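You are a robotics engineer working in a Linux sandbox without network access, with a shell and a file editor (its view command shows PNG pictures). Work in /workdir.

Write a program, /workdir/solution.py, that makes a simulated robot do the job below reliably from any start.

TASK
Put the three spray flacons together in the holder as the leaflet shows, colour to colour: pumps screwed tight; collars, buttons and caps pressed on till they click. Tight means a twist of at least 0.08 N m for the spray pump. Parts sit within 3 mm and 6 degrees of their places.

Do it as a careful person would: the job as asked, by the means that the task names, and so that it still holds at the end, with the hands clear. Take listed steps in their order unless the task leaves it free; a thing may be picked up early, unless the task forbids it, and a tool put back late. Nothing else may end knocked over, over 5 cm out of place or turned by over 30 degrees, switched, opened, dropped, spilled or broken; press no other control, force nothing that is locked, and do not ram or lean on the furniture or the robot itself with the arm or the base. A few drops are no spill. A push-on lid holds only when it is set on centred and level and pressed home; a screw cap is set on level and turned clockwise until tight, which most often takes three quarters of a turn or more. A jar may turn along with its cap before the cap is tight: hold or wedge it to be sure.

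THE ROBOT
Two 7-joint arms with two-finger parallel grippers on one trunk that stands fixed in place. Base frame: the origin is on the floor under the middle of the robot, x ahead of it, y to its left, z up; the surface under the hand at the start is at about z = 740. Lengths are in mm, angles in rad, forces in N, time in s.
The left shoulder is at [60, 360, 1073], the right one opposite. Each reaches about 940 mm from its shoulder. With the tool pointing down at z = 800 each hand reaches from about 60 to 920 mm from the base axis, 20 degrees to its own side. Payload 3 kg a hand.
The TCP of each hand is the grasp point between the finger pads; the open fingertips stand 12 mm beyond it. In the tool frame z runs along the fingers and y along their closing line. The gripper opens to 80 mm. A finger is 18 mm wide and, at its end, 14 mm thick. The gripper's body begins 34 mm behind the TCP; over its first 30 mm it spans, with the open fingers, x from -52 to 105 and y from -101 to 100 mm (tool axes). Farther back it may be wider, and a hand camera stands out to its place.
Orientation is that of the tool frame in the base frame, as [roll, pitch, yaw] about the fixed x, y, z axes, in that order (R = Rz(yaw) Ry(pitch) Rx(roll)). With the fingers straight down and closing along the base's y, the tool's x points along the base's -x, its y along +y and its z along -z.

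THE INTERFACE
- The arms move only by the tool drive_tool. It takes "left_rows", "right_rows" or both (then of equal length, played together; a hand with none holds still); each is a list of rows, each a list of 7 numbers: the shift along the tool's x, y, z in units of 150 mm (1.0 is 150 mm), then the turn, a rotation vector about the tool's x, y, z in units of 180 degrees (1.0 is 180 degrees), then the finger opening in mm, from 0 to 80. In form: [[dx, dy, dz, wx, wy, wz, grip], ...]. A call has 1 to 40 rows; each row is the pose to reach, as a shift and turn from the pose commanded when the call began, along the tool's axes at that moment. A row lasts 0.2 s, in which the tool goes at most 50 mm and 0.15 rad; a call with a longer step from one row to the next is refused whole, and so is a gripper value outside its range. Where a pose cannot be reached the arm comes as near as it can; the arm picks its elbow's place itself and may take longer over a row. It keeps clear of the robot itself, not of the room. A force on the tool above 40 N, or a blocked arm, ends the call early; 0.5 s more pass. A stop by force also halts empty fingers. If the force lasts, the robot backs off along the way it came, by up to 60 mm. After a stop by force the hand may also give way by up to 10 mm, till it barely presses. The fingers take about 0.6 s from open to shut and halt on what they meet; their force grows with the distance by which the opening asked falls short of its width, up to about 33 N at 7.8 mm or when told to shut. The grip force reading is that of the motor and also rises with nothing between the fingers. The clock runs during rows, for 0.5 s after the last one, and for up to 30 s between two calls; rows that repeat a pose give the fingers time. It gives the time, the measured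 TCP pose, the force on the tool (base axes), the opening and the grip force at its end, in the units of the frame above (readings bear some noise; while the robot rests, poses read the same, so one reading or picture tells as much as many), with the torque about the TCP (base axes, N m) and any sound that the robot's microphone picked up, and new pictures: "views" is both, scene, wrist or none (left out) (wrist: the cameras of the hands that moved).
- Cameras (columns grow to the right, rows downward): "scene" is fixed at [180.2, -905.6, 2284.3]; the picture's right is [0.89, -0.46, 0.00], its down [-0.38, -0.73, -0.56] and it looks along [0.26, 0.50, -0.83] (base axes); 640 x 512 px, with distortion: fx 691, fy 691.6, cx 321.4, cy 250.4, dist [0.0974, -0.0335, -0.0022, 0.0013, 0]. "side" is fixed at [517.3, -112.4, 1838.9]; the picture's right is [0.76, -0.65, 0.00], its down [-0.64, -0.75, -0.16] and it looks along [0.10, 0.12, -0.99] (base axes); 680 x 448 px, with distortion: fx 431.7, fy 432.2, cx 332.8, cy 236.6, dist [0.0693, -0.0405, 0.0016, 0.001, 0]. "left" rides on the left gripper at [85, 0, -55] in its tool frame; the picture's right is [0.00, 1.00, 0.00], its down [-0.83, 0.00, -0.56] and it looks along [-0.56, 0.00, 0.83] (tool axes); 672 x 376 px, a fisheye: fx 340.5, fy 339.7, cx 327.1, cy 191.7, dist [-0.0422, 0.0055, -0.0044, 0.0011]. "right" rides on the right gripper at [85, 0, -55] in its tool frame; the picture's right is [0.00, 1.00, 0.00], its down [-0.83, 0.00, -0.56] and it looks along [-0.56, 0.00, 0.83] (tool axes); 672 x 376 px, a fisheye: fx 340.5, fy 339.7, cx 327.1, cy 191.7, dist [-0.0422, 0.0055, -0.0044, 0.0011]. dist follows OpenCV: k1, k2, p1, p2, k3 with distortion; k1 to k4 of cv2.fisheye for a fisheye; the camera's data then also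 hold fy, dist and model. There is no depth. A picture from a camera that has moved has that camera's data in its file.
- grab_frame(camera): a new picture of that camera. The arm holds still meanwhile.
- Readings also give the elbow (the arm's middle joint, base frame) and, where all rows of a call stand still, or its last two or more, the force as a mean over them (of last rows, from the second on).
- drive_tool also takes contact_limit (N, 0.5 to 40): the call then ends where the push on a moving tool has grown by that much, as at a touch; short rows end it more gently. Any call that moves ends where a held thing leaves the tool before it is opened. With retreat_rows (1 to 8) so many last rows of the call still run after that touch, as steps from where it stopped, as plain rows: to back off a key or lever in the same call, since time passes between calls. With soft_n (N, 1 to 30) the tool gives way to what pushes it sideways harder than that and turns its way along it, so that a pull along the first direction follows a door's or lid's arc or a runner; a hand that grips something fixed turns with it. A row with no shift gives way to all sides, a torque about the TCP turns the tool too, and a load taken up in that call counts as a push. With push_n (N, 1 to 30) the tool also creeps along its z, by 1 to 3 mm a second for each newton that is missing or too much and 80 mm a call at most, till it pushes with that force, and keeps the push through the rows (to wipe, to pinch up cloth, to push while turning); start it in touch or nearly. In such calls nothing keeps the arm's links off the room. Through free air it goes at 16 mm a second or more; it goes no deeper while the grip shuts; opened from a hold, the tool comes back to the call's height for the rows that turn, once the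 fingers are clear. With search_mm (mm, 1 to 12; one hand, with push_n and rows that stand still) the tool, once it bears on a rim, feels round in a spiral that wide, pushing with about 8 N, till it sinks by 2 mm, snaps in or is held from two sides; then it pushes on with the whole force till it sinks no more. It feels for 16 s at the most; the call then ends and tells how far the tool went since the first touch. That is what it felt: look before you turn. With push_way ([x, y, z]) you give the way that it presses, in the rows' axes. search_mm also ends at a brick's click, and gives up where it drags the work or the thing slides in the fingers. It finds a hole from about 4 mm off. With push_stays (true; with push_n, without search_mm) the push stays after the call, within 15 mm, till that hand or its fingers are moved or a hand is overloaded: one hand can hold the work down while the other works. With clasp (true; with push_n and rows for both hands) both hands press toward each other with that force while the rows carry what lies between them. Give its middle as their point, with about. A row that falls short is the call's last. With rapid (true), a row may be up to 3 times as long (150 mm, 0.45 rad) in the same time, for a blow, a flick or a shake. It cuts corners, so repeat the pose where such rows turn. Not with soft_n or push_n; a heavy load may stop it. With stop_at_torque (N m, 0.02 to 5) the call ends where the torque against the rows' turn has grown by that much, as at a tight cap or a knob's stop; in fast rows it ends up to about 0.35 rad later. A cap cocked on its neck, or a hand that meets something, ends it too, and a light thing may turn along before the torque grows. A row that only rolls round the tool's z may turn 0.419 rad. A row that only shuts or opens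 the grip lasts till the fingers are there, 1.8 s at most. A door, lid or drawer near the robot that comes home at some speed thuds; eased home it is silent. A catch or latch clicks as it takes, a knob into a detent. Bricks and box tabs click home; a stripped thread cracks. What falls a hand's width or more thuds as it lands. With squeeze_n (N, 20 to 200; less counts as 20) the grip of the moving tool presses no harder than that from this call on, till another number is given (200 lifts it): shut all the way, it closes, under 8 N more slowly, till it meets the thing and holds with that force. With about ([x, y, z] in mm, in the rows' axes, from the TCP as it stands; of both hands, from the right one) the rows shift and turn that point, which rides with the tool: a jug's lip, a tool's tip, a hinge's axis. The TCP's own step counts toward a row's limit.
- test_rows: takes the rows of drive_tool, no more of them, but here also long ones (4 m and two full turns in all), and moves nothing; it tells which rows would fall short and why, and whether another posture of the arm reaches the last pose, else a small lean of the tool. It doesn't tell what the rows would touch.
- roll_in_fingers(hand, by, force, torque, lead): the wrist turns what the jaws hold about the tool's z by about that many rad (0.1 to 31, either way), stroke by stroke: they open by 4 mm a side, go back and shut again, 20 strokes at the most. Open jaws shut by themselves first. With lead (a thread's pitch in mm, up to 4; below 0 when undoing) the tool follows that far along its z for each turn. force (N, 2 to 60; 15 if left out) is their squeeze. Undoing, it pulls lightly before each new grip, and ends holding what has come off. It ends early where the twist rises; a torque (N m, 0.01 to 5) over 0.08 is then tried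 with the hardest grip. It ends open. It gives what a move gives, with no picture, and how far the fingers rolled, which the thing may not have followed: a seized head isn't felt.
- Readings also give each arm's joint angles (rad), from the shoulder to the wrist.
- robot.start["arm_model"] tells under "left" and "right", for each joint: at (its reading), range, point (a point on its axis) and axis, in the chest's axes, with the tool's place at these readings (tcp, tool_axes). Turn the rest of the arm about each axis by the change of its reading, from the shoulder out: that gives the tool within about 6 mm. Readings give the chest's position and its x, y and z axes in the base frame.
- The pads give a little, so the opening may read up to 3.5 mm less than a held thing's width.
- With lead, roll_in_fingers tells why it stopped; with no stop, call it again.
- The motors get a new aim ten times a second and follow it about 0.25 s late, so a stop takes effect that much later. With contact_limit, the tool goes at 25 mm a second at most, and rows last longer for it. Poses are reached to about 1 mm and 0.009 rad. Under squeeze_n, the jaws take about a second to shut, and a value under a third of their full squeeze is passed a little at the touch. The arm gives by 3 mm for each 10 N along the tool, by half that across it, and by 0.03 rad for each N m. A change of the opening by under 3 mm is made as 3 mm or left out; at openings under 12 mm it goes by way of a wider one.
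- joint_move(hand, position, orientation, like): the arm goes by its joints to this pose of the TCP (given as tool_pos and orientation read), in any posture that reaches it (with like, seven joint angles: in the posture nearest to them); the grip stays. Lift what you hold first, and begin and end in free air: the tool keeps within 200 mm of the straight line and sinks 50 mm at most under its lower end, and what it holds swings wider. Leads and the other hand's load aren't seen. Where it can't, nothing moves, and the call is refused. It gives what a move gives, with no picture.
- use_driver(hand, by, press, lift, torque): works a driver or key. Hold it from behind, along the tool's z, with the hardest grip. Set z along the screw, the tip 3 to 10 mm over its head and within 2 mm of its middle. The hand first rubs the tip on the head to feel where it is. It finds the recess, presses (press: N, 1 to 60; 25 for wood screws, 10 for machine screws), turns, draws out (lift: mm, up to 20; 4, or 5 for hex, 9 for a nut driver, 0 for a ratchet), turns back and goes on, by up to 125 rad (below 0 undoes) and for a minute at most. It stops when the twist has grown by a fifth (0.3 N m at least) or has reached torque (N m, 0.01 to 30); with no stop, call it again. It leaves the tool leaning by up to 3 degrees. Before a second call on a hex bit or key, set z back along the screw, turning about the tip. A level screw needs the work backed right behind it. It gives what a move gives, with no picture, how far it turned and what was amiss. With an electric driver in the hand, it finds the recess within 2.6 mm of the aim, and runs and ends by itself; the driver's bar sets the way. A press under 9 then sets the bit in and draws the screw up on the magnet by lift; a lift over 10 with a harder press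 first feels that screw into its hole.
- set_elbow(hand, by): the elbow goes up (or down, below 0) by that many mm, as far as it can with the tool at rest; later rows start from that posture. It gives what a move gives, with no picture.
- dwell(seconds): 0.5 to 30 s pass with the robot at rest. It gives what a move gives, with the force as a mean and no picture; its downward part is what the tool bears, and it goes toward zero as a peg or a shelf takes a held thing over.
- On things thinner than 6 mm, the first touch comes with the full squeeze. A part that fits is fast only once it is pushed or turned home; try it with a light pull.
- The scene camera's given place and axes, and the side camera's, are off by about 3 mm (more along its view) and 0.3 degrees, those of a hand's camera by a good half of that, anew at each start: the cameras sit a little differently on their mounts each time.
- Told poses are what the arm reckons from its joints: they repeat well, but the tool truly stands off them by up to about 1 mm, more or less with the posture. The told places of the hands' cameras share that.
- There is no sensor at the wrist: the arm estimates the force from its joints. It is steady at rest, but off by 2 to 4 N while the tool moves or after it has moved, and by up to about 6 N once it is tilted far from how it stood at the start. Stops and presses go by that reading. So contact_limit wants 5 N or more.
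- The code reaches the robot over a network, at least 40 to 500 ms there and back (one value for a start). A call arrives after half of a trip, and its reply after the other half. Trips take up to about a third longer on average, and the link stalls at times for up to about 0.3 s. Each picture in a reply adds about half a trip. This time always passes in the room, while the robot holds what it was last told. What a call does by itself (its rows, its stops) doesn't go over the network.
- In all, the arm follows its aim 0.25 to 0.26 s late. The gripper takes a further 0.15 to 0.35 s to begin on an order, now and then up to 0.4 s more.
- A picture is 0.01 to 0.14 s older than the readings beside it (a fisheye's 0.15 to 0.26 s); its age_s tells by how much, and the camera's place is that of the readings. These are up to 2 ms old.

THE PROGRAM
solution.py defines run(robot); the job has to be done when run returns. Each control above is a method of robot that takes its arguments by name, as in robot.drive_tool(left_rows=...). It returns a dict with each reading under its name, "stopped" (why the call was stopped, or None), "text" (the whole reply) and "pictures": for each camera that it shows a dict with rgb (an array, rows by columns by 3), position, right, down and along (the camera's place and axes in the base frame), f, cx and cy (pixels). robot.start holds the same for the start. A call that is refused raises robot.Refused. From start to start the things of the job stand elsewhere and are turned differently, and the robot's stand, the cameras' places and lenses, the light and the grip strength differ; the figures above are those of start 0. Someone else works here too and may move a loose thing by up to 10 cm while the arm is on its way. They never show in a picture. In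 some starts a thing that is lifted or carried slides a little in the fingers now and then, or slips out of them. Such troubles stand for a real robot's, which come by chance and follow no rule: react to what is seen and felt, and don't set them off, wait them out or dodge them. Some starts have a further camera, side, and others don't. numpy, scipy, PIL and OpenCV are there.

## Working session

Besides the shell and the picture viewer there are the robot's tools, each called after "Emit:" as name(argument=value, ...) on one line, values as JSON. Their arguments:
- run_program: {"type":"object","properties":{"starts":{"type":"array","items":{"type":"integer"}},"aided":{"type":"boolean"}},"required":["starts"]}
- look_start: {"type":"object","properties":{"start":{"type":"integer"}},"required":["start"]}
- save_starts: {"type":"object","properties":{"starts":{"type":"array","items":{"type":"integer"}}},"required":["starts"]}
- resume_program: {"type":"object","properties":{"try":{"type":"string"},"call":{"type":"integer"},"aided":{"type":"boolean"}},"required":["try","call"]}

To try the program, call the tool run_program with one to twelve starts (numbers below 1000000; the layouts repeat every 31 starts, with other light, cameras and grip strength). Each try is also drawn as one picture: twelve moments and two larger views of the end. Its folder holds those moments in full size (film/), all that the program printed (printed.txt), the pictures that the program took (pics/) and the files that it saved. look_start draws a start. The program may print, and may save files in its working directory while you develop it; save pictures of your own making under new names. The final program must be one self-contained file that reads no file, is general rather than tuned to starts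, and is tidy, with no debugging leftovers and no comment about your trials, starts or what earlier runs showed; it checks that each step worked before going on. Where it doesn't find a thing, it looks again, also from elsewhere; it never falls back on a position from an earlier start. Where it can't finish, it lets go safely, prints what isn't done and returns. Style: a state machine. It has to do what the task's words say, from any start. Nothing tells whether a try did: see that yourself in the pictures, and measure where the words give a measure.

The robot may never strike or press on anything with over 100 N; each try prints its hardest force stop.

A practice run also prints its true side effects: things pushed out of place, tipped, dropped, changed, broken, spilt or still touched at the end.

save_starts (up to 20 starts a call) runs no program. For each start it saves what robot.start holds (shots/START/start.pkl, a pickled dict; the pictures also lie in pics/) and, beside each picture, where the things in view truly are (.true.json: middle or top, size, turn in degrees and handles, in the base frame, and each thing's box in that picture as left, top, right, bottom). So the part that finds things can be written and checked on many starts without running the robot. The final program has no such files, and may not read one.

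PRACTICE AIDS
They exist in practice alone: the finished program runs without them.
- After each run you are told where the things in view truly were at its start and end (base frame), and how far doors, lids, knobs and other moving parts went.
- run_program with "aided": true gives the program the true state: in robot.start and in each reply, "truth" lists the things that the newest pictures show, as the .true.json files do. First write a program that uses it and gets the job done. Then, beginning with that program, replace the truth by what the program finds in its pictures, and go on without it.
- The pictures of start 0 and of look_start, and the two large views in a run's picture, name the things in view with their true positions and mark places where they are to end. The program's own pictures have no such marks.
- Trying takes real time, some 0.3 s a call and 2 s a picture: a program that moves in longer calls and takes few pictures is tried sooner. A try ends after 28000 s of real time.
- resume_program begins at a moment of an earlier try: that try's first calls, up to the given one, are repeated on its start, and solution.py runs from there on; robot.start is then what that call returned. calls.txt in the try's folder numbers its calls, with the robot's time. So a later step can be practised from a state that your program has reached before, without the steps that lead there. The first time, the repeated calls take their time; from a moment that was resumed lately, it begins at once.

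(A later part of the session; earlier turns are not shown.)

```bash
cd /workdir && ls && wc -l src/*.py && cat src/70_job.py
```

```text
build.py
exp
pics
runs
shots
solution.py
src
start0
tmp
   22 src/00_head.py
   61 src/10_geometry.py
  158 src/20_arm.py
  154 src/30_things.py
  270 src/40_vision.py
  111 src/50_survey.py
  155 src/55_world.py
  349 src/60_planning.py
  407 src/70_job.py
 1687 total
# ---------------------------------------------------------------- the job

SURVEYS = (     # places of the left hand, mirrored for the right, and the tilt in degrees
    ((520, 430, 1030, -5), (720, 430, 1030, -15), (720, 130, 1030, -15), (520, 130, 1030, -5)),
    ((540, 280, 980, 0), (620, 30, 980, -5), (770, 260, 990, -10), (680, 520, 990, -10)))
PUMP_SQUEEZE, FULL_SQUEEZE = 28.0, 200.0
SURE = 0.08                         # the evidence from which a part's open end counts as known
SPARE_TURNS = 1.0                   # how much further a pump is turned than its height calls for
AIM_SHIFTS = (0.0, -2.0, 2.0)       # along the line of sight, for one try after another at a seat
MAX_TROUBLES = 25


class Job:
    """The state machine: each state is a method that does one step, checks it, and returns the next state."""

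    def __init__(self, robot):
        self.robot = robot
        self.arms = [Arm(robot, 'left'), Arm(robot, 'right')]
        self.world = World()
        self.pocket = None          # the pocket, and
        self.thing = None           # the loose part, that the present step is about
        self.move = None
        self.held = None            # the part in the hand, in the tool's frame
        self.tries = Counter()
        self.abandoned = set()

    def run(self):
        state = self.survey
        while state:
            try:
                state = state()
            except (Trouble, self.robot.Refused) as trouble:
                print(f'Trouble: {trouble}.')
                state = self.recover if self.again('anything', MAX_TROUBLES) else self.finish

    def again(self, what, limit):
        """Count a try at something; True while it has not been tried too often."""
        self.tries[what] += 1
        return self.tries[what] <= limit

    # ------------------------------------------------------------ moving and looking

    def use(self, arm):
        """Work with this arm, the other out of its way."""
        for other in self.arms:
            if other is not arm:
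                other.park()
        if abs(arm.joints[2]) > 0.7:
            arm.park()
        self.arm = arm
        return arm

    def carried(self):
        """The held part in the base frame."""
        arm = self.arm
        return replace(self.held, centre=arm.place + arm.axes @ self.held.centre, axes=arm.axes @ self.held.axes)

    def load(self):
        return self.held.corners()[::4] if self.held else np.zeros((0, 3))

    def go(self, goal):
        """Take the hand over everything else to a pose in free air."""
        arm = self.arm
        arrived = arm.follow(Relief(self.world.things()).route(arm, goal, self.load()))
        if not arrived or arm.miss(goal)[0] > 2.5 and not arm.move(goal):
            raise Trouble(f'the {arm.name} hand was stopped ({arm.stopped})')
        if np.any(np.array(arm.miss(goal)) > (3.0, 0.05)):
            raise Trouble(f'the {arm.name} hand did not get where it was sent')

    def hover(self, pose):
        """Go to just above a working pose."""
        self.go(Relief(self.world.things()).raised(self.arm, pose, self.load()))

    def look(self, pose):
        """Two shots of the place of a working pose, from above and behind it, one from either side."""
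        arm, relief, shots = self.arm, Relief(self.world.things()), []
        _, across, along = tool_axes(pose).T
        for side in (-1, 1):
            spots = np.tile(shifted(pose, 32 * side * across - 35 * along + 30 * UP), (4, 1))
            spots[:, 4] *= 1, 0.85, 0.7, 0.5
            spots = arm.drawn_in(np.array([relief.raised(arm, spot, self.load(), 12.0) for spot in arm.drawn_in(spots)]))
            self.go(spots[np.isfinite(arm.strain(spots, leeway=0.05)).argmax()])
            shots.append(arm.shot([self.carried()] if self.held else []))
        return shots

    def measure(self, pose):
        """Look at the present part from near a working pose, and note where it is now."""
        views = [self.arm.eye.view(shot) for shot in self.look(pose)]
        self.note(self.world.find_again(self.thing, views))
        return views

    def note(self, found):
        known, self.thing = self.thing, found
        self.world.swap(known, found)
        if not found:
            raise Trouble(f'the {known} is not where it was')

    def release(self, thing):
        """Let go of the held part, which then lies as that thing does, and lift the hand clear of it."""
        self.arm.grip(self.arm.width + JAW_PLAY + 1)
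        self.thing, self.held = thing, None
        self.world.swap(None, thing)
        self.lift()

    def lift(self):
        self.arm.rise(Relief(self.world.things()).raised(self.arm, self.arm.pose, self.load(), 10.0)[2])

    def holding(self):
        return bool(self.held) and self.arm.width > min(self.held.solids[0].size) - 4.5

    def check_hold(self):
        if not self.holding():
            raise Trouble(f'the {self.held} is not between the fingers')

    def offset(self, thing, seat):
        """How far a part stands aside from its seat and above it, and by what angle it leans."""
        shift = thing.centre - seat.centre
        return np.linalg.norm(shift[:2]), shift[2], np.arccos(np.clip(thing.axis[2], -1, 1))

    def perched(self, thing, seat):
        """Whether the part sits squarely on its seat, home or not."""
        aside, above, lean = self.offset(thing, seat)
        return aside < 3.5 and above < KINDS[thing.name].perch + 3.5 and lean < 0.2

    # ------------------------------------------------------------ states

    def survey(self):
        """Look over the whole table, and again from elsewhere if something is not found."""
        views = []
        for poses in SURVEYS:
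            for arm in sorted(self.arms, key=lambda arm: arm.parked):
                self.use(arm).grip(OPEN)
                arm.park()
                shots = []
                for x, y, z, tilt in poses:
                    if not arm.move(np.array([x, arm.side * y, z, 0, tilt * DEG])):
                        raise Trouble(f'the {arm.name} hand was stopped ({arm.stopped})')
                    shots.append(arm.shot())
                arm.eye = arm.eye or Eye(shots)
                views += map(arm.eye.view, shots)
            try:
                self.world.update(views)
                if not self.world.missing():
                    break
            except Trouble as trouble:
                print(f'Trouble: {trouble}.')
                if poses is SURVEYS[-1]:
                    return self.survey if self.again('survey', 2) else self.finish
        return self.choose

    def choose(self):
        """Pick the next step in the leaflet's order and a part for it; or a part that is in the way of those."""
        world = self.world
        seats = {pocket: world.next_part(pocket) for pocket in world.due(self.abandoned)}
        if not seats:
            return self.finish
        pairs = [(pocket, thing) for pocket, seat in seats.items() for thing in world.loose if str(thing) == str(seat)]
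        pairs.sort(key=lambda pair: (not self.perched(pair[1], seats[pair[0]]), -seats[pair[0]].centre[0],
                                     pair[1].axis[2] < 0.9, pair[1].centre[0]))
        for self.pocket, self.thing in pairs:
            if state := self.first_step(seats[self.pocket]):
                break
        else:
            state = self.make_room(pairs, seats)
        if self.again((seats[self.pocket].name, self.pocket), 14):
            return state
        self.abandoned.add(self.pocket)
        return self.choose

    def first_step(self, seat):
        """The state with which the present part sets out for its seat; None if no hand can take it there."""
        if self.perched(self.thing, seat):
            return self.tighten if seat.name == 'pump' else self.check
        if KINDS[seat.name].mouth and abs(self.thing.axis[2]) < 0.7 and self.thing.certainty < SURE:
            return self.inspect
        self.move = plan_move(self.arms, self.world, self.thing, seat)
        return self.move and self.approach

    def make_room(self, pairs, seats):
        for self.pocket, wanted in pairs:
            for self.thing in blockers(self.arms, self.world, wanted):
                self.move = plan_move(self.arms, self.world, self.thing, None)
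                if self.move:
                    return self.approach
        for self.pocket, self.thing in pairs:
            if plan_nudge(self.arms, self.world, self.thing):
                return self.nudge
        seat, *_ = seats.values()
        if not self.again(('search', seat.name), 2):
            self.abandoned.update(seats)
        raise Trouble(f'no {seat.name} that is due is to be seen where a hand can take it')

    def inspect(self):
        """Look into the ends of a lying part until it is clear which one is open."""
        for end in (-self.thing.axis, self.thing.axis, -self.thing.axis):
            arm, pose = plan_inspection(self.arms, self.world, self.thing, np.sign(end @ self.thing.axis))
            self.use(arm).grip(OPEN)
            self.go(pose)
            self.note(self.world.find_again(self.thing, [arm.eye.view(arm.shot())]))
            if self.thing.certainty > SURE or abs(self.thing.axis[2]) > 0.7:
                break
        self.thing.certainty = max(self.thing.certainty, SURE)
        return self.choose

    def nudge(self):
        """Shove a part that no grip can take into the open, with shut fingers."""
        arm, start, _ = plan_nudge(self.arms, self.world, self.thing)
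        self.use(arm).grip(OPEN)
        self.measure(start)
        if stroke := plan_nudge([arm], self.world, self.thing):
            _, start, end = stroke
            arm.grip(0)
            self.hover(start)
            if arm.feel(start):
                arm.feel(end, step=3)
            self.lift()
        return self.survey

    def approach(self):
        """Measure the part from close by, and plan the carry again with that."""
        before = self.move
        self.use(before.arm).grip(OPEN)
        self.measure(before.pick)
        self.move = plan_move(self.arms, self.world, self.thing, before.seat, before)
        if not self.move or self.thing.axis @ before.thing.axis < 0.7:
            return self.choose
        alike = self.move.arm is before.arm and np.abs(wrap(self.move.pick[3:] - before.pick[3:])).max() < 40 * DEG
        return self.pick if alike else self.approach if self.again(('approach', self.pocket), 12) else self.choose

    def pick(self):
        move, arm, thing = self.move, self.arm, self.move.thing
        arm.grip(move.width + JAW_PLAY)
        self.hover(move.pick)
        arm.feel(move.pick)
        if arm.miss(move.pick)[0] > 3.0:
            raise Trouble(f'the fingers met something on their way to the {thing}')
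        arm.grip(0, squeeze_n=PUMP_SQUEEZE if thing.name == 'pump' else FULL_SQUEEZE)
        self.world.swap(self.thing)
        self.held = replace(thing, centre=(thing.centre - arm.place) @ arm.axes * [1, 0, 1], axes=arm.axes.T @ thing.axes)
        self.check_hold()
        if arm.width > move.width + 2:
            raise Trouble(f'the fingers did not close on the {thing} as they should')
        arm.follow([shifted(arm.pose, 8 * UP)], step=8)
        self.lift()
        self.check_hold()
        return self.aim if move.goal is move.seat else self.set_down

    def placing(self, goal):
        """The pose that brings the held part to a goal, close to the planned one."""
        held, arm = self.held, self.arm
        grip = Grips(held.axes.T[None], (-held.centre @ held.axes)[None], np.array([arm.width + 1]), np.zeros(1))
        poses, costs = (values[0] for values in stances(arm, Relief(self.world.things()), goal, grip, slack=1.0))
        costs = costs + (wrap(poses[:, 3] - self.move.place[3]) / (25 * DEG)) ** 2
        if not np.isfinite(costs.min()):
            raise Trouble(f'the {held} cannot be put in place as it is held')
        return poses[costs.argmin()]

    def set_down(self):
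        """Put the part on a free spot, from where it can be taken in a better way."""
        self.hover(self.move.place)
        self.arm.feel(shifted(self.move.place, -(DROP + 1) * UP), step=3)
        self.check_hold()
        self.release(replace(self.move.goal, certainty=self.held.certainty))
        return self.choose

    def aim(self):
        """Measure both the held part and its seat, with the hand close to where it will work."""
        world, arm = self.world, self.arm
        shots = self.look(self.move.place)
        self.check_hold()
        views = [arm.eye.view(shot) for shot in shots]
        holder = world.fit_holder(world.holder, views, 3.0)
        if holder.score < BARELY:
            raise Trouble('the holder is not where it was')
        world.holder, base = holder, None
        if world.mounted[self.pocket]:
            base = fitted(world.stack(self.pocket), views, [1, 1, 0.5, 0, 0, 0.02], [holder], (4, 2, 2))
            if base.score < BARELY:
                raise Trouble(f'the {self.pocket} flacon does not look as it should')
        self.held = measured_in_hand(self.held, [arm.eye.close_view(shot) for shot in shots])
        self.move.place = self.placing(world.next_part(self.pocket, base))
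        return self.mount

    def mount(self):
        """Lower the part on to its seat, and press it home if it clicks on."""
        arm, kind, misses = self.arm, KINDS[self.held.name], self.tries[self.held.name, self.pocket, 'miss']
        place = shifted(self.move.place, AIM_SHIFTS[misses % 3] * heading(self.move.place[3]))
        clicks, caught = arm.clicks, place[2] + kind.perch + 2.5
        self.hover(place)
        if arm.feel(shifted(place, (kind.entry + 3) * UP)):
            arm.feel(shifted(place, kind.perch * UP), step=2.5)
            arm.push(TOUCH, rows=3)
            self.check_hold()
            if arm.place[2] < place[2] - 3.5:
                raise Trouble(f'the {self.held} finds nothing to sit on')
            if kind.push and arm.place[2] < caught:
                arm.push(kind.push, soft_n=3)
            if arm.clicks == clicks and (kind.push or arm.place[2] > caught):
                arm.push(max(kind.push, 8), search_mm=3)
        self.check_hold()
        if arm.clicks == clicks and arm.place[2] > caught:
            self.lift()
            self.tries[self.held.name, self.pocket, 'miss'] += 1
            if misses % 3 < 2:
                return self.aim
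            raise Trouble(f'the {self.held} does not go on to its seat')
        self.release(squared(self.carried()))
        return self.mounted() if arm.clicks > clicks else self.tighten if self.thing.name == 'pump' else self.check

    def height_on_seat(self, pose):
        """How far above its seat the present part stands, or None if it does not sit on it squarely."""
        world = self.world
        views = [self.arm.eye.view(shot) for shot in self.look(pose)]
        holder = world.fit_holder(world.holder, views, 3.0)
        if holder.score < BARELY:
            raise Trouble('the holder is not where it was')
        world.holder = holder
        seat = world.next_part(self.pocket)
        self.note(world.find_again(self.thing, views, seat))
        return self.offset(self.thing, seat)[1] if self.perched(self.thing, seat) else None

    def mounted(self):
        self.world.mounted[self.pocket].append(self.thing.name)
        self.world.swap(self.thing)
        print(f'The {self.thing} is home in the {self.pocket} pocket.')
        return self.choose

    def check(self):
        """See whether the part is home."""
        arm, pose = plan_push(self.arms, self.world, self.thing, self.arm)
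        self.use(arm).grip(OPEN)
        height = self.height_on_seat(pose)
        if height is None:
            return self.choose
        return self.push_home if KINDS[self.thing.name].push and height > 1.2 else self.mounted()

    def push_home(self):
        """Press a part that is not quite home with the fingertips."""
        arm, pose = plan_push(self.arms, self.world, self.thing, self.arm)
        clicks = arm.clicks
        self.use(arm).grip(self.thing.solids[0].size[1] / 2)
        self.hover(pose)
        arm.feel(shifted(pose, -2 * UP), step=2.5)
        arm.push(min(KINDS[self.thing.name].push + 6, 30), soft_n=3)
        self.lift()
        return self.mounted() if arm.clicks > clicks else self.choose

    def tighten(self):
        """Screw the pump down, stroke by stroke, until it stands on its seat and the fingers slip round it."""
        world, seat = self.world, self.world.next_part(self.pocket)
        arm, start, angle = plan_stroke(self.arms, Relief(world.things(self.thing)), seat)
        middle = start - np.eye(5)[3] * angle / 2
        self.use(arm).grip(OPEN)
        before = self.height_on_seat(middle)
        if before is None:
            return self.choose
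        start[:3] = self.thing.centre + (start[2] - seat.centre[2] - before + 0.5) * UP
        width = self.thing.solids[0].size[0]
        arm.grip(width + JAW_PLAY)
        self.hover(start)
        if not arm.feel(start):
            raise Trouble('the fingers met something beside the pump')
        arm.grip(0, squeeze_n=PUMP_SQUEEZE)
        turns = max(before, 0) / PITCH + SPARE_TURNS
        for left in reversed(range(int(np.ceil(turns * 2 * np.pi / angle)))):
            turned = abs(arm.width - width) < 3.5 and arm.spin(-angle, width + JAW_PLAY)
            if not turned or left and not arm.spin(angle, 0):
                arm.grip(width + JAW_PLAY)
                raise Trouble('the pump could not be turned')
        self.lift()
        arm.grip(OPEN)
        after = self.height_on_seat(middle)
        tight = after is not None and after < 1.2 and before - after < turns * PITCH - 1.2
        return self.mounted() if tight else self.choose

    def put_back(self):
        """Set down what the hand still holds where it was taken from, and raise the hand."""
        try:
            if self.holding():
                self.lift()
            if self.holding():
                self.hover(self.move.pick)
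                self.arm.feel(self.move.pick)
        finally:
            if self.holding():
                self.release(replace(squared(self.carried()), certainty=0.0))
            self.held = None
        self.arm.rise(950)

    def recover(self):
        self.put_back()
        return self.survey

    def finish(self):
        """Clear the hands away and tell what is left undone."""
        for step in (self.put_back, self.arm.park, *(arm.park for arm in self.arms)):
            try:
                step()
            except (Trouble, self.robot.Refused) as trouble:
                print(f'Trouble: {trouble}.')
        undone = [f'{name} ({pocket} pocket)' for name in KINDS for pocket in COLOURS if name not in self.world.mounted[pocket]]
        print('Not done: ' + ', '.join(undone) + '.' if undone else 'All three flacons are put together.')


def run(robot):
    Job(robot).run()
```

```bash
cd /workdir && cat src/00_head.py src/10_geometry.py src/20_arm.py src/30_things.py
```

```text
"""Put three spray flacons together in their holder, in the leaflet's order.

Lengths are in mm and angles in rad. A tool pose is (x, y, z, yaw, tilt): the
jaws always close along a level line, yaw is the way the hand camera looks, and
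a positive tilt lowers the camera's side of the hand.
"""
from collections import Counter
from dataclasses import dataclass, replace
from functools import cache
from itertools import combinations, product

import cv2
import numpy as np
from scipy.spatial.transform import Rotation

DEG = np.pi / 180
UP = np.array([0.0, 0.0, 1.0])
TABLE = 740.0


class Trouble(Exception):
    """A step did not go as planned; the job looks again and goes on from there."""
# ---------------------------------------------------------------- geometry

def unit(v):
    return v / (np.linalg.norm(v, axis=-1, keepdims=True) + 1e-12)


def dot(a, b):
    return np.sum(a * b, axis=-1)


def wrap(angle, period=2 * np.pi):
    return (angle + period / 2) % period - period / 2


def heading(yaw):
    return np.stack([np.cos(yaw), np.sin(yaw), np.zeros_like(yaw, dtype=float)], -1)


def bearing(v):
    return np.arctan2(v[..., 1], v[..., 0])


def turn(rotvec):
    return Rotation.from_rotvec(rotvec).as_matrix()


def tool_axes(pose):
    """The tool's x, y and z as columns, for one pose or an array of them."""
    ahead, tilt = heading(pose[..., 3]), pose[..., 4:5]
    return np.stack([-ahead * np.cos(tilt) - UP * np.sin(tilt),
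                     np.cross(UP, ahead),
                     ahead * np.sin(tilt) - UP * np.cos(tilt)], -1)


def tool_pose(place, axes):
    """The pose that comes nearest to a tool frame, for one frame or an array of them."""
    yaw = bearing(axes[..., 1]) - np.pi / 2
    tilt = np.arctan2(dot(axes[..., 2], heading(yaw)), -axes[..., 2, 2])
    return np.concatenate([place, np.stack([yaw, tilt], -1)], -1)


def shifted(pose, shift):
    return pose + shift @ np.eye(3, 5)


def between(a, b, step=10.0, angle=4 * DEG):
    """Poses from a to b, both included."""
    n = max(np.linalg.norm(b[:3] - a[:3]) / step, np.abs(b[3:] - a[3:]).max() / angle, 1)
    return np.linspace(a, b, int(np.ceil(n)) + 1)


def densely(waypoints):
    return np.vstack([waypoints[:1]] + [between(a, b)[1:] for a, b in zip(waypoints, waypoints[1:])])


def grid(xs, ys, zs):
    return np.stack(np.meshgrid(xs, ys, zs, indexing='ij'), -1).reshape(-1, 3).astype(float)


def ring(radius, z, count=32):
    return radius * heading(np.arange(count) * 2 * np.pi / count) + z * UP
# ---------------------------------------------------------------- arms

UPPER_ARM, FOREARM, FOREARM_BEND = 326.6, 392.8, 12.1 * DEG
WRIST_OFFSET, TOOL_LENGTH = 88.0, 207.0
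MAX_STRETCH, EASY_STRETCH = 718.0, 706.0    # shoulder to wrist
ROLL_MIDDLE, ROLL_PLAY = 45 * DEG, 156 * DEG
GIVE_UP, GIVE_OUT = 0.75, 0.11      # mm by which an outstretched arm yields to each newton from below
CAMERA = np.array([85.0, 0.0, -55.0])
OPEN = 80.0
TOUCH = 7.0                         # the force at which a feeling move ends
PARK, PARK_JOINTS = np.array([400.0, 490.0, 1060.0]), [-0.36, -0.45, 0.0, 2.55, 0.0, 1.05, -0.36]


class Arm:
    """One arm: what it can reach, and its moves."""

    def __init__(self, robot, name):
        self.robot, self.name = robot, name
        self.side = 1 if name == 'left' else -1
        self.shoulder = np.add(robot.start['chest position'], robot.start['arm_model'][name]['point'][1])
        self.opening, self.parked, self.eye = OPEN, False, None
        self.clicks = 0
        self.read(robot.start)

    def read(self, reply):
        name = self.name
        self.place = np.array(reply[name + '_tool_pos'], float)
        self.axes = Rotation.from_euler('xyz', reply[name + '_orientation']).as_matrix()
        self.force = np.array(reply[name + '_wrist_force'], float)
        self.width = reply[name + '_grip_width']
        self.joints = np.array(reply[name + '_joint angles'], float)
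        self.clicks += 'snap' in str(reply.get('heard'))
        self.stopped = reply['stopped']
        self.lag = np.zeros(3)      # how far the commanded place is taken to lie from the measured one

    @property
    def pose(self):
        return tool_pose(self.place, self.axes)

    def posture(self, poses):
        """The wrist's place, its bend and sway, and the hand's roll, with the elbow up."""
        axes = tool_axes(poses)
        along = axes[..., 2]
        flange = poses[..., :3] - TOOL_LENGTH * along - self.shoulder
        lead = heading(bearing(flange))
        for _ in range(4):
            wrist = flange - WRIST_OFFSET * lead
            span, out = np.linalg.norm(wrist, axis=-1), heading(bearing(wrist))
            inner = np.arccos(np.minimum((FOREARM ** 2 + span ** 2 - UPPER_ARM ** 2) / (2 * FOREARM * span), 1))
            pitch = (np.arcsin(wrist[..., 2] / span) - inner - FOREARM_BEND)[..., None]
            forearm = out * np.cos(pitch) + UP * np.sin(pitch)
            lead = unit(forearm - dot(forearm, along)[..., None] * along)
        sway = np.arctan2(dot(along, np.cross(UP, out)), dot(along, out * np.sin(pitch) - UP * np.cos(pitch)))
        roll = np.arctan2(-dot(lead, axes[..., 1]), -dot(lead, axes[..., 0]))
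        middle = -self.side * ROLL_MIDDLE
        return wrist + self.shoulder, np.arccos(dot(forearm, along)), sway, wrap(roll - middle) + middle

    def strain(self, poses, leeway=0.0):
        """How awkward the poses are: near 0 if easy, infinite if out of reach. In passing, the wrist has some leeway."""
        wrist, bend, sway, roll = self.posture(poses)
        span = np.linalg.norm(wrist - self.shoulder, axis=-1)
        roll = np.abs(roll + self.side * ROLL_MIDDLE)
        strain = (np.maximum(span - 675, 0) / 25) ** 2 + (np.maximum(0.6 - bend, 0) / 0.3) ** 2 \
            + (sway / (70 * DEG)) ** 2 + (np.maximum(roll - 70 * DEG, 0) / (90 * DEG)) ** 2
        fine = (span < MAX_STRETCH) & (bend > 0.22 - leeway) & (np.abs(sway) < 75 * DEG + leeway) & (roll < ROLL_PLAY + leeway)
        return np.where(fine, strain, np.inf)

    def drawn_in(self, poses, span=EASY_STRETCH):
        """The poses, moved toward the shoulder as far as is needed to reach them."""
        for _ in range(3):
            wrist = self.posture(poses)[0] - self.shoulder
            excess = np.maximum(np.linalg.norm(wrist, axis=-1, keepdims=True) - span, 0)
            poses = shifted(poses, -excess * heading(bearing(wrist)))
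        return poses

    def unwound(self, goal):
        """The goal with the yaw that the last joint can turn to from where it is."""
        now = self.pose
        swing = wrap(bearing(goal[:3] - self.shoulder) - bearing(now[:3] - self.shoulder))
        expected = now[3] + swing + self.posture(goal)[3] - self.side * self.joints[6]
        return np.r_[goal[:3], expected + wrap(goal[3] - expected), goal[4]]

    def drive(self, rows, **options):
        self.parked = False
        self.read(self.robot.drive_tool(**{self.name + '_rows': rows}, **options))

    def rows(self, poses):
        shifts = (poses[:, :3] - self.place - self.lag) @ self.axes / 150
        turns = Rotation.from_matrix(self.axes.T @ tool_axes(poses)).as_rotvec() / np.pi
        return np.c_[shifts, turns, np.full(len(poses), self.opening)].tolist()

    def follow(self, waypoints, step=42.0, **options):
        """Go through the waypoints, gently at both ends. True if nothing stopped the hand."""
        path = densely(np.vstack([self.pose, waypoints]))
        moves = np.diff(path, axis=0)
        effort = np.r_[0, np.cumsum(np.maximum(np.linalg.norm(moves[:, :3], axis=1) / step,
                                               np.linalg.norm(moves[:, 3:], axis=1) / 0.13) + 1e-9)]
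        easing = [0.3, 0.7] if effort[-1] > 0.4 else []
        strides = np.array(easing + [1.0] * max(int(np.ceil(effort[-1])) - 1, 1) + easing[::-1])
        marks = np.cumsum(strides) / strides.sum() * effort[-1]
        poses = np.stack([np.interp(marks, effort, column) for column in path.T], -1)
        for stretch in np.array_split(poses, int(np.ceil(len(poses) / 22))):
            self.drive(self.rows(np.vstack([stretch, stretch[-1]])), **options)
            if self.stopped:
                return False
            if self.miss(stretch[-1])[0] < 3:
                self.lag = (stretch[-1, :3] - self.place) / 2
        return True

    def miss(self, goal):
        return np.linalg.norm(goal[:3] - self.place), np.abs(wrap(goal[3:] - self.pose[3:])).max()

    def move(self, goal, step=42.0, **options):
        """A straight move. True if nothing stopped the hand."""
        yaw = self.pose[3]
        return self.follow([np.r_[goal[:3], yaw + wrap(goal[3] - yaw), goal[4]]], step, **options)

    def feel(self, goal, step=5.0):
        """A slow move that ends at a touch. True if it met nothing."""
        return self.move(goal, step, contact_limit=TOUCH)

    def grip(self, opening, **options):
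        if abs(opening - self.width) > 1 or opening != self.opening:
            self.opening, lag = float(opening), self.lag
            self.drive([[0.0] * 6 + [self.opening]], **options)
            self.lag = lag

    def spin(self, angle, opening, **options):
        """Turn about the vertical through the TCP, then open or shut the fingers. True if nothing stopped the hand."""
        tilt = self.pose[4] if abs(self.pose[4]) > 2 * DEG else 0.0
        rotvec = -angle / np.pi * np.array([np.sin(tilt), 0, np.cos(tilt)])
        steps = int(np.ceil(abs(angle) / (0.14 if tilt else 0.39)))
        rows = [[0.0] * 3 + (rotvec * min(k / steps, 1)).tolist() + [self.opening] for k in range(1, steps + 2)]
        self.opening = float(opening)
        self.drive(rows + [rows[-1][:6] + [self.opening]], **options)
        return not self.stopped

    def push(self, force, rows=10, **options):
        """Bear straight down with that force. That leaves the commanded place well below the measured one."""
        self.drive([[0.0] * 6 + [self.opening]] * rows, push_n=force, push_way=(-UP @ self.axes).tolist(), **options)
        self.lag = -max(self.force[2], 0) * (GIVE_UP * UP + GIVE_OUT * heading(bearing(self.place - self.shoulder)))

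    def rise(self, height):
        """Straight up, drawing in where the arm is too short for that."""
        if self.place[2] < height - 3:
            self.follow(self.drawn_in(between(self.pose, shifted(self.pose, (height - self.place[2]) * UP))[1:], MAX_STRETCH))

    def park(self):
        """Fold away high on the arm's own side, in a known posture."""
        if not self.parked:
            self.rise(PARK[2] - 60)
            self.read(self.robot.joint_move(hand=self.name, position=(PARK * [1, self.side, 1]).tolist(),
                                            orientation=[np.pi, 0.0, np.pi], like=PARK_JOINTS))
            self.parked = not self.stopped

    def shot(self, load=()):
        picture = self.robot.grab_frame(camera=self.name)['pictures'][self.name]
        return Shot(picture, self.place, self.axes, self.width, load)
# ---------------------------------------------------------------- things

@dataclass(eq=False)
class Solid:
    """A box or an upright cylinder in a thing's own frame."""
    size: tuple
    middle: tuple = (0, 0, 0)
    round: bool = False
    paint: str = ''                 # what its outline is told by: a colour, 'own' or '' for none
    bevel: float = 0.0
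    clear: bool = False

    def __post_init__(self):
        self.half, self.middle = np.array(self.size) / 2, np.array(self.middle, float)
        if self.round:
            radius, height = self.half[0], self.half[2]
            cuts = [(self.bevel, 0), (0, self.bevel)] if self.bevel else [(0, 0)]
            corners = [ring(radius - a, end * (height - b)) for a, b in cuts for end in (-1, 1)]
        else:
            bulges = self.bevel * unit(grid(*[(0, 1)] * 3)[1:]) if self.bevel else [0]
            corners = [grid(*[(-h, h) for h in self.half - self.bevel + bulge]) for bulge in bulges]
        self.corners = np.vstack(corners) + self.middle


def box(x, y, low, high, at=(0, 0), **options):
    return Solid((x, y, high - low), (*at, (low + high) / 2), **options)


def cylinder(width, low, high, **options):
    return box(width, width, low, high, round=True, **options)


@dataclass(eq=False)
class Thing:
    name: str
    colour: str
    solids: list
    centre: np.ndarray
    axes: np.ndarray
    score: float = 0.0              # how well the last pictures bore its outline out, from 0 to 1
    certainty: float = 0.0          # the evidence that its open end is where its axes say

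    def __str__(self):
        return f'{self.colour} {self.name}'

    @property
    def axis(self):
        return self.axes[:, 2]

    def placed(self, points):
        return self.centre + points @ self.axes.T

    def local(self, points):
        return (points - self.centre) @ self.axes

    def corners(self):
        return self.placed(np.vstack([solid.corners for solid in self.solids]))


def solids_of(things):
    return [(thing, solid) for thing in things for solid in thing.solids]


@dataclass
class Kind:
    """A kind of part. Its z is up as it is mounted; its origin is the middle of the first solid, the one gripped."""
    colour: str                     # '' if it has the colour of its pocket
    solids: list
    seat: float                     # the height of that middle when the part is home
    entry: float                    # how far above that it meets the rim that it has to pass
    perch: float = 0.0              # how far above that it rests until it is pressed or screwed home
    mouth: float = 0.0              # how wide the opening at its lower end is
    push: float = 0.0               # the force with which it is pressed


COLOURS = ('red', 'green', 'blue')
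KINDS = {       # in the leaflet's order
    'flacon': Kind('', [box(46, 30, -32, 32, paint='own', bevel=3, clear=True), cylinder(14, 32, 43, paint='own', clear=True)],
                   seat=778, entry=20),
    'pump': Kind('white', [cylinder(19.6, -6.5, 6.5, paint='own', bevel=0.6), cylinder(10, 6.5, 9.5, paint='own'),
                           cylinder(4, 9.5, 16.5, paint='own'), cylinder(7, -19, -6.5),
                           cylinder(3, -61.5, -19, paint='own')],
                 seat=818, entry=9.5, perch=5.5),
    'collar': Kind('gold', [cylinder(23.8, -8, 8, paint='own', bevel=0.5)],
                   seat=818, entry=14, perch=3, mouth=20, push=28),
    'button': Kind('black', [cylinder(12.6, -6.75, 6.75, paint='own', bevel=0.5)],
                   seat=836, entry=5, perch=2, mouth=5, push=13),
    'cap': Kind('', [cylinder(30.2, -19, 19, paint='own', bevel=0.8)],
                seat=829, entry=16, perch=3, mouth=25, push=24),
}
PITCH = 3.0

POCKETS = {colour: (x, 5.0) for colour, x in zip(COLOURS, (-75.0, 0.0, 75.0))}
PATCHES = {colour: box(40, 15, 26, 26, at=(x, -23.5), paint=colour) for colour, (x, _) in POCKETS.items()}
HOLDER = [box(230, 72, 0, 26, paint='white'), *PATCHES.values()]
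TRAY = [box(280, 260, 0, 6), *(box(280, 4.5, 0, 9.5, at=(0, y)) for y in (-128, 128)),
        *(box(4.5, 260, 0, 9.5, at=(x, 0)) for x in (-138, 138))]
RACK, RACK_HOLES = [box(190, 32, 0, 66)], (-70.0, 0.0, 70.0)
LEAFLET = [box(290 - 2 * x, 430, 0, (x + 10) / np.tan(25 * DEG), at=(145, 0)) for x in range(0, 136, 10)]

OPEN_PADS = [box(14.6, 10.8, -6.4, 10.4, at=(0, side * 44.85), paint='own') for side in (-1, 1)]
FINGER_FLANKS = grid(np.arange(-5, 6), (-56, -55, -54, 54, 55, 56), [-13])
PALM = box(64, 204, -100, -34)
HAND_BODY = [PALM, box(24, 100, -100, -38, at=(-42, 0)), box(74, 44, -85, -46, at=(67, 0)),
             box(164, 164, -140, -105), box(110, 110, -250, -140)]


def fingers(opening):
    """Their solids in the tool's frame."""
    return [box(width, thickness, low, high, at=(0, side * (opening / 2 + out + thickness / 2)))
            for width, thickness, out, low, high in ((18, 15, -0.5, -7, 12), (20, 18, 7, -16, -5), (22, 16, 12, -34, -14))
            for side in (-1, 1)]


def colour_of(name, pocket):
    return KINDS[name].colour or pocket


def part(name, colour, centre, axes):
    return Thing(name, colour, KINDS[name].solids, np.array(centre, float), axes)


def standing(name, colour, solids, x, y, yaw):
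    """Something that has its origin on the table."""
    return Thing(name, colour, solids, np.array([x, y, TABLE]), turn(yaw * UP))


def attitudes(name, step):
    """The ways in which a part may stand (first) and lie, each as its axes at yaws that many degrees apart."""
    side = turn([0, (99 if name == 'pump' else 90) * DEG, 0])
    yaws = turn(np.arange(0, 360, step)[:, None] * DEG * UP)
    if name == 'flacon':
        return [yaws, yaws @ side, yaws @ side @ turn(90 * DEG * UP)]
    return [yaws[:1], yaws @ side]


def resting(name, colour, x, y, axes, support):
    """A part that rests with its gripped solid on something of that height."""
    return part(name, colour, [x, y, support - (KINDS[name].solids[0].corners @ axes[2]).min()], axes)


def end_for_end(thing):
    return replace(thing, axes=thing.axes * [1, -1, -1])


def squared(thing):
    """The part without the slight lean that a fit leaves; a round one with its y level."""
    if abs(thing.axis[2]) > np.cos(9 * DEG):
        axes = turn(bearing(thing.axes[:, 0]) * UP)
        return replace(thing, axes=axes * [1, np.sign(thing.axis[2]), np.sign(thing.axis[2])])
    if thing.solids[0].round:
        level = unit(np.cross(UP, thing.axis))
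        return replace(thing, axes=np.c_[np.cross(level, thing.axis), level, thing.axis])
    return thing
```

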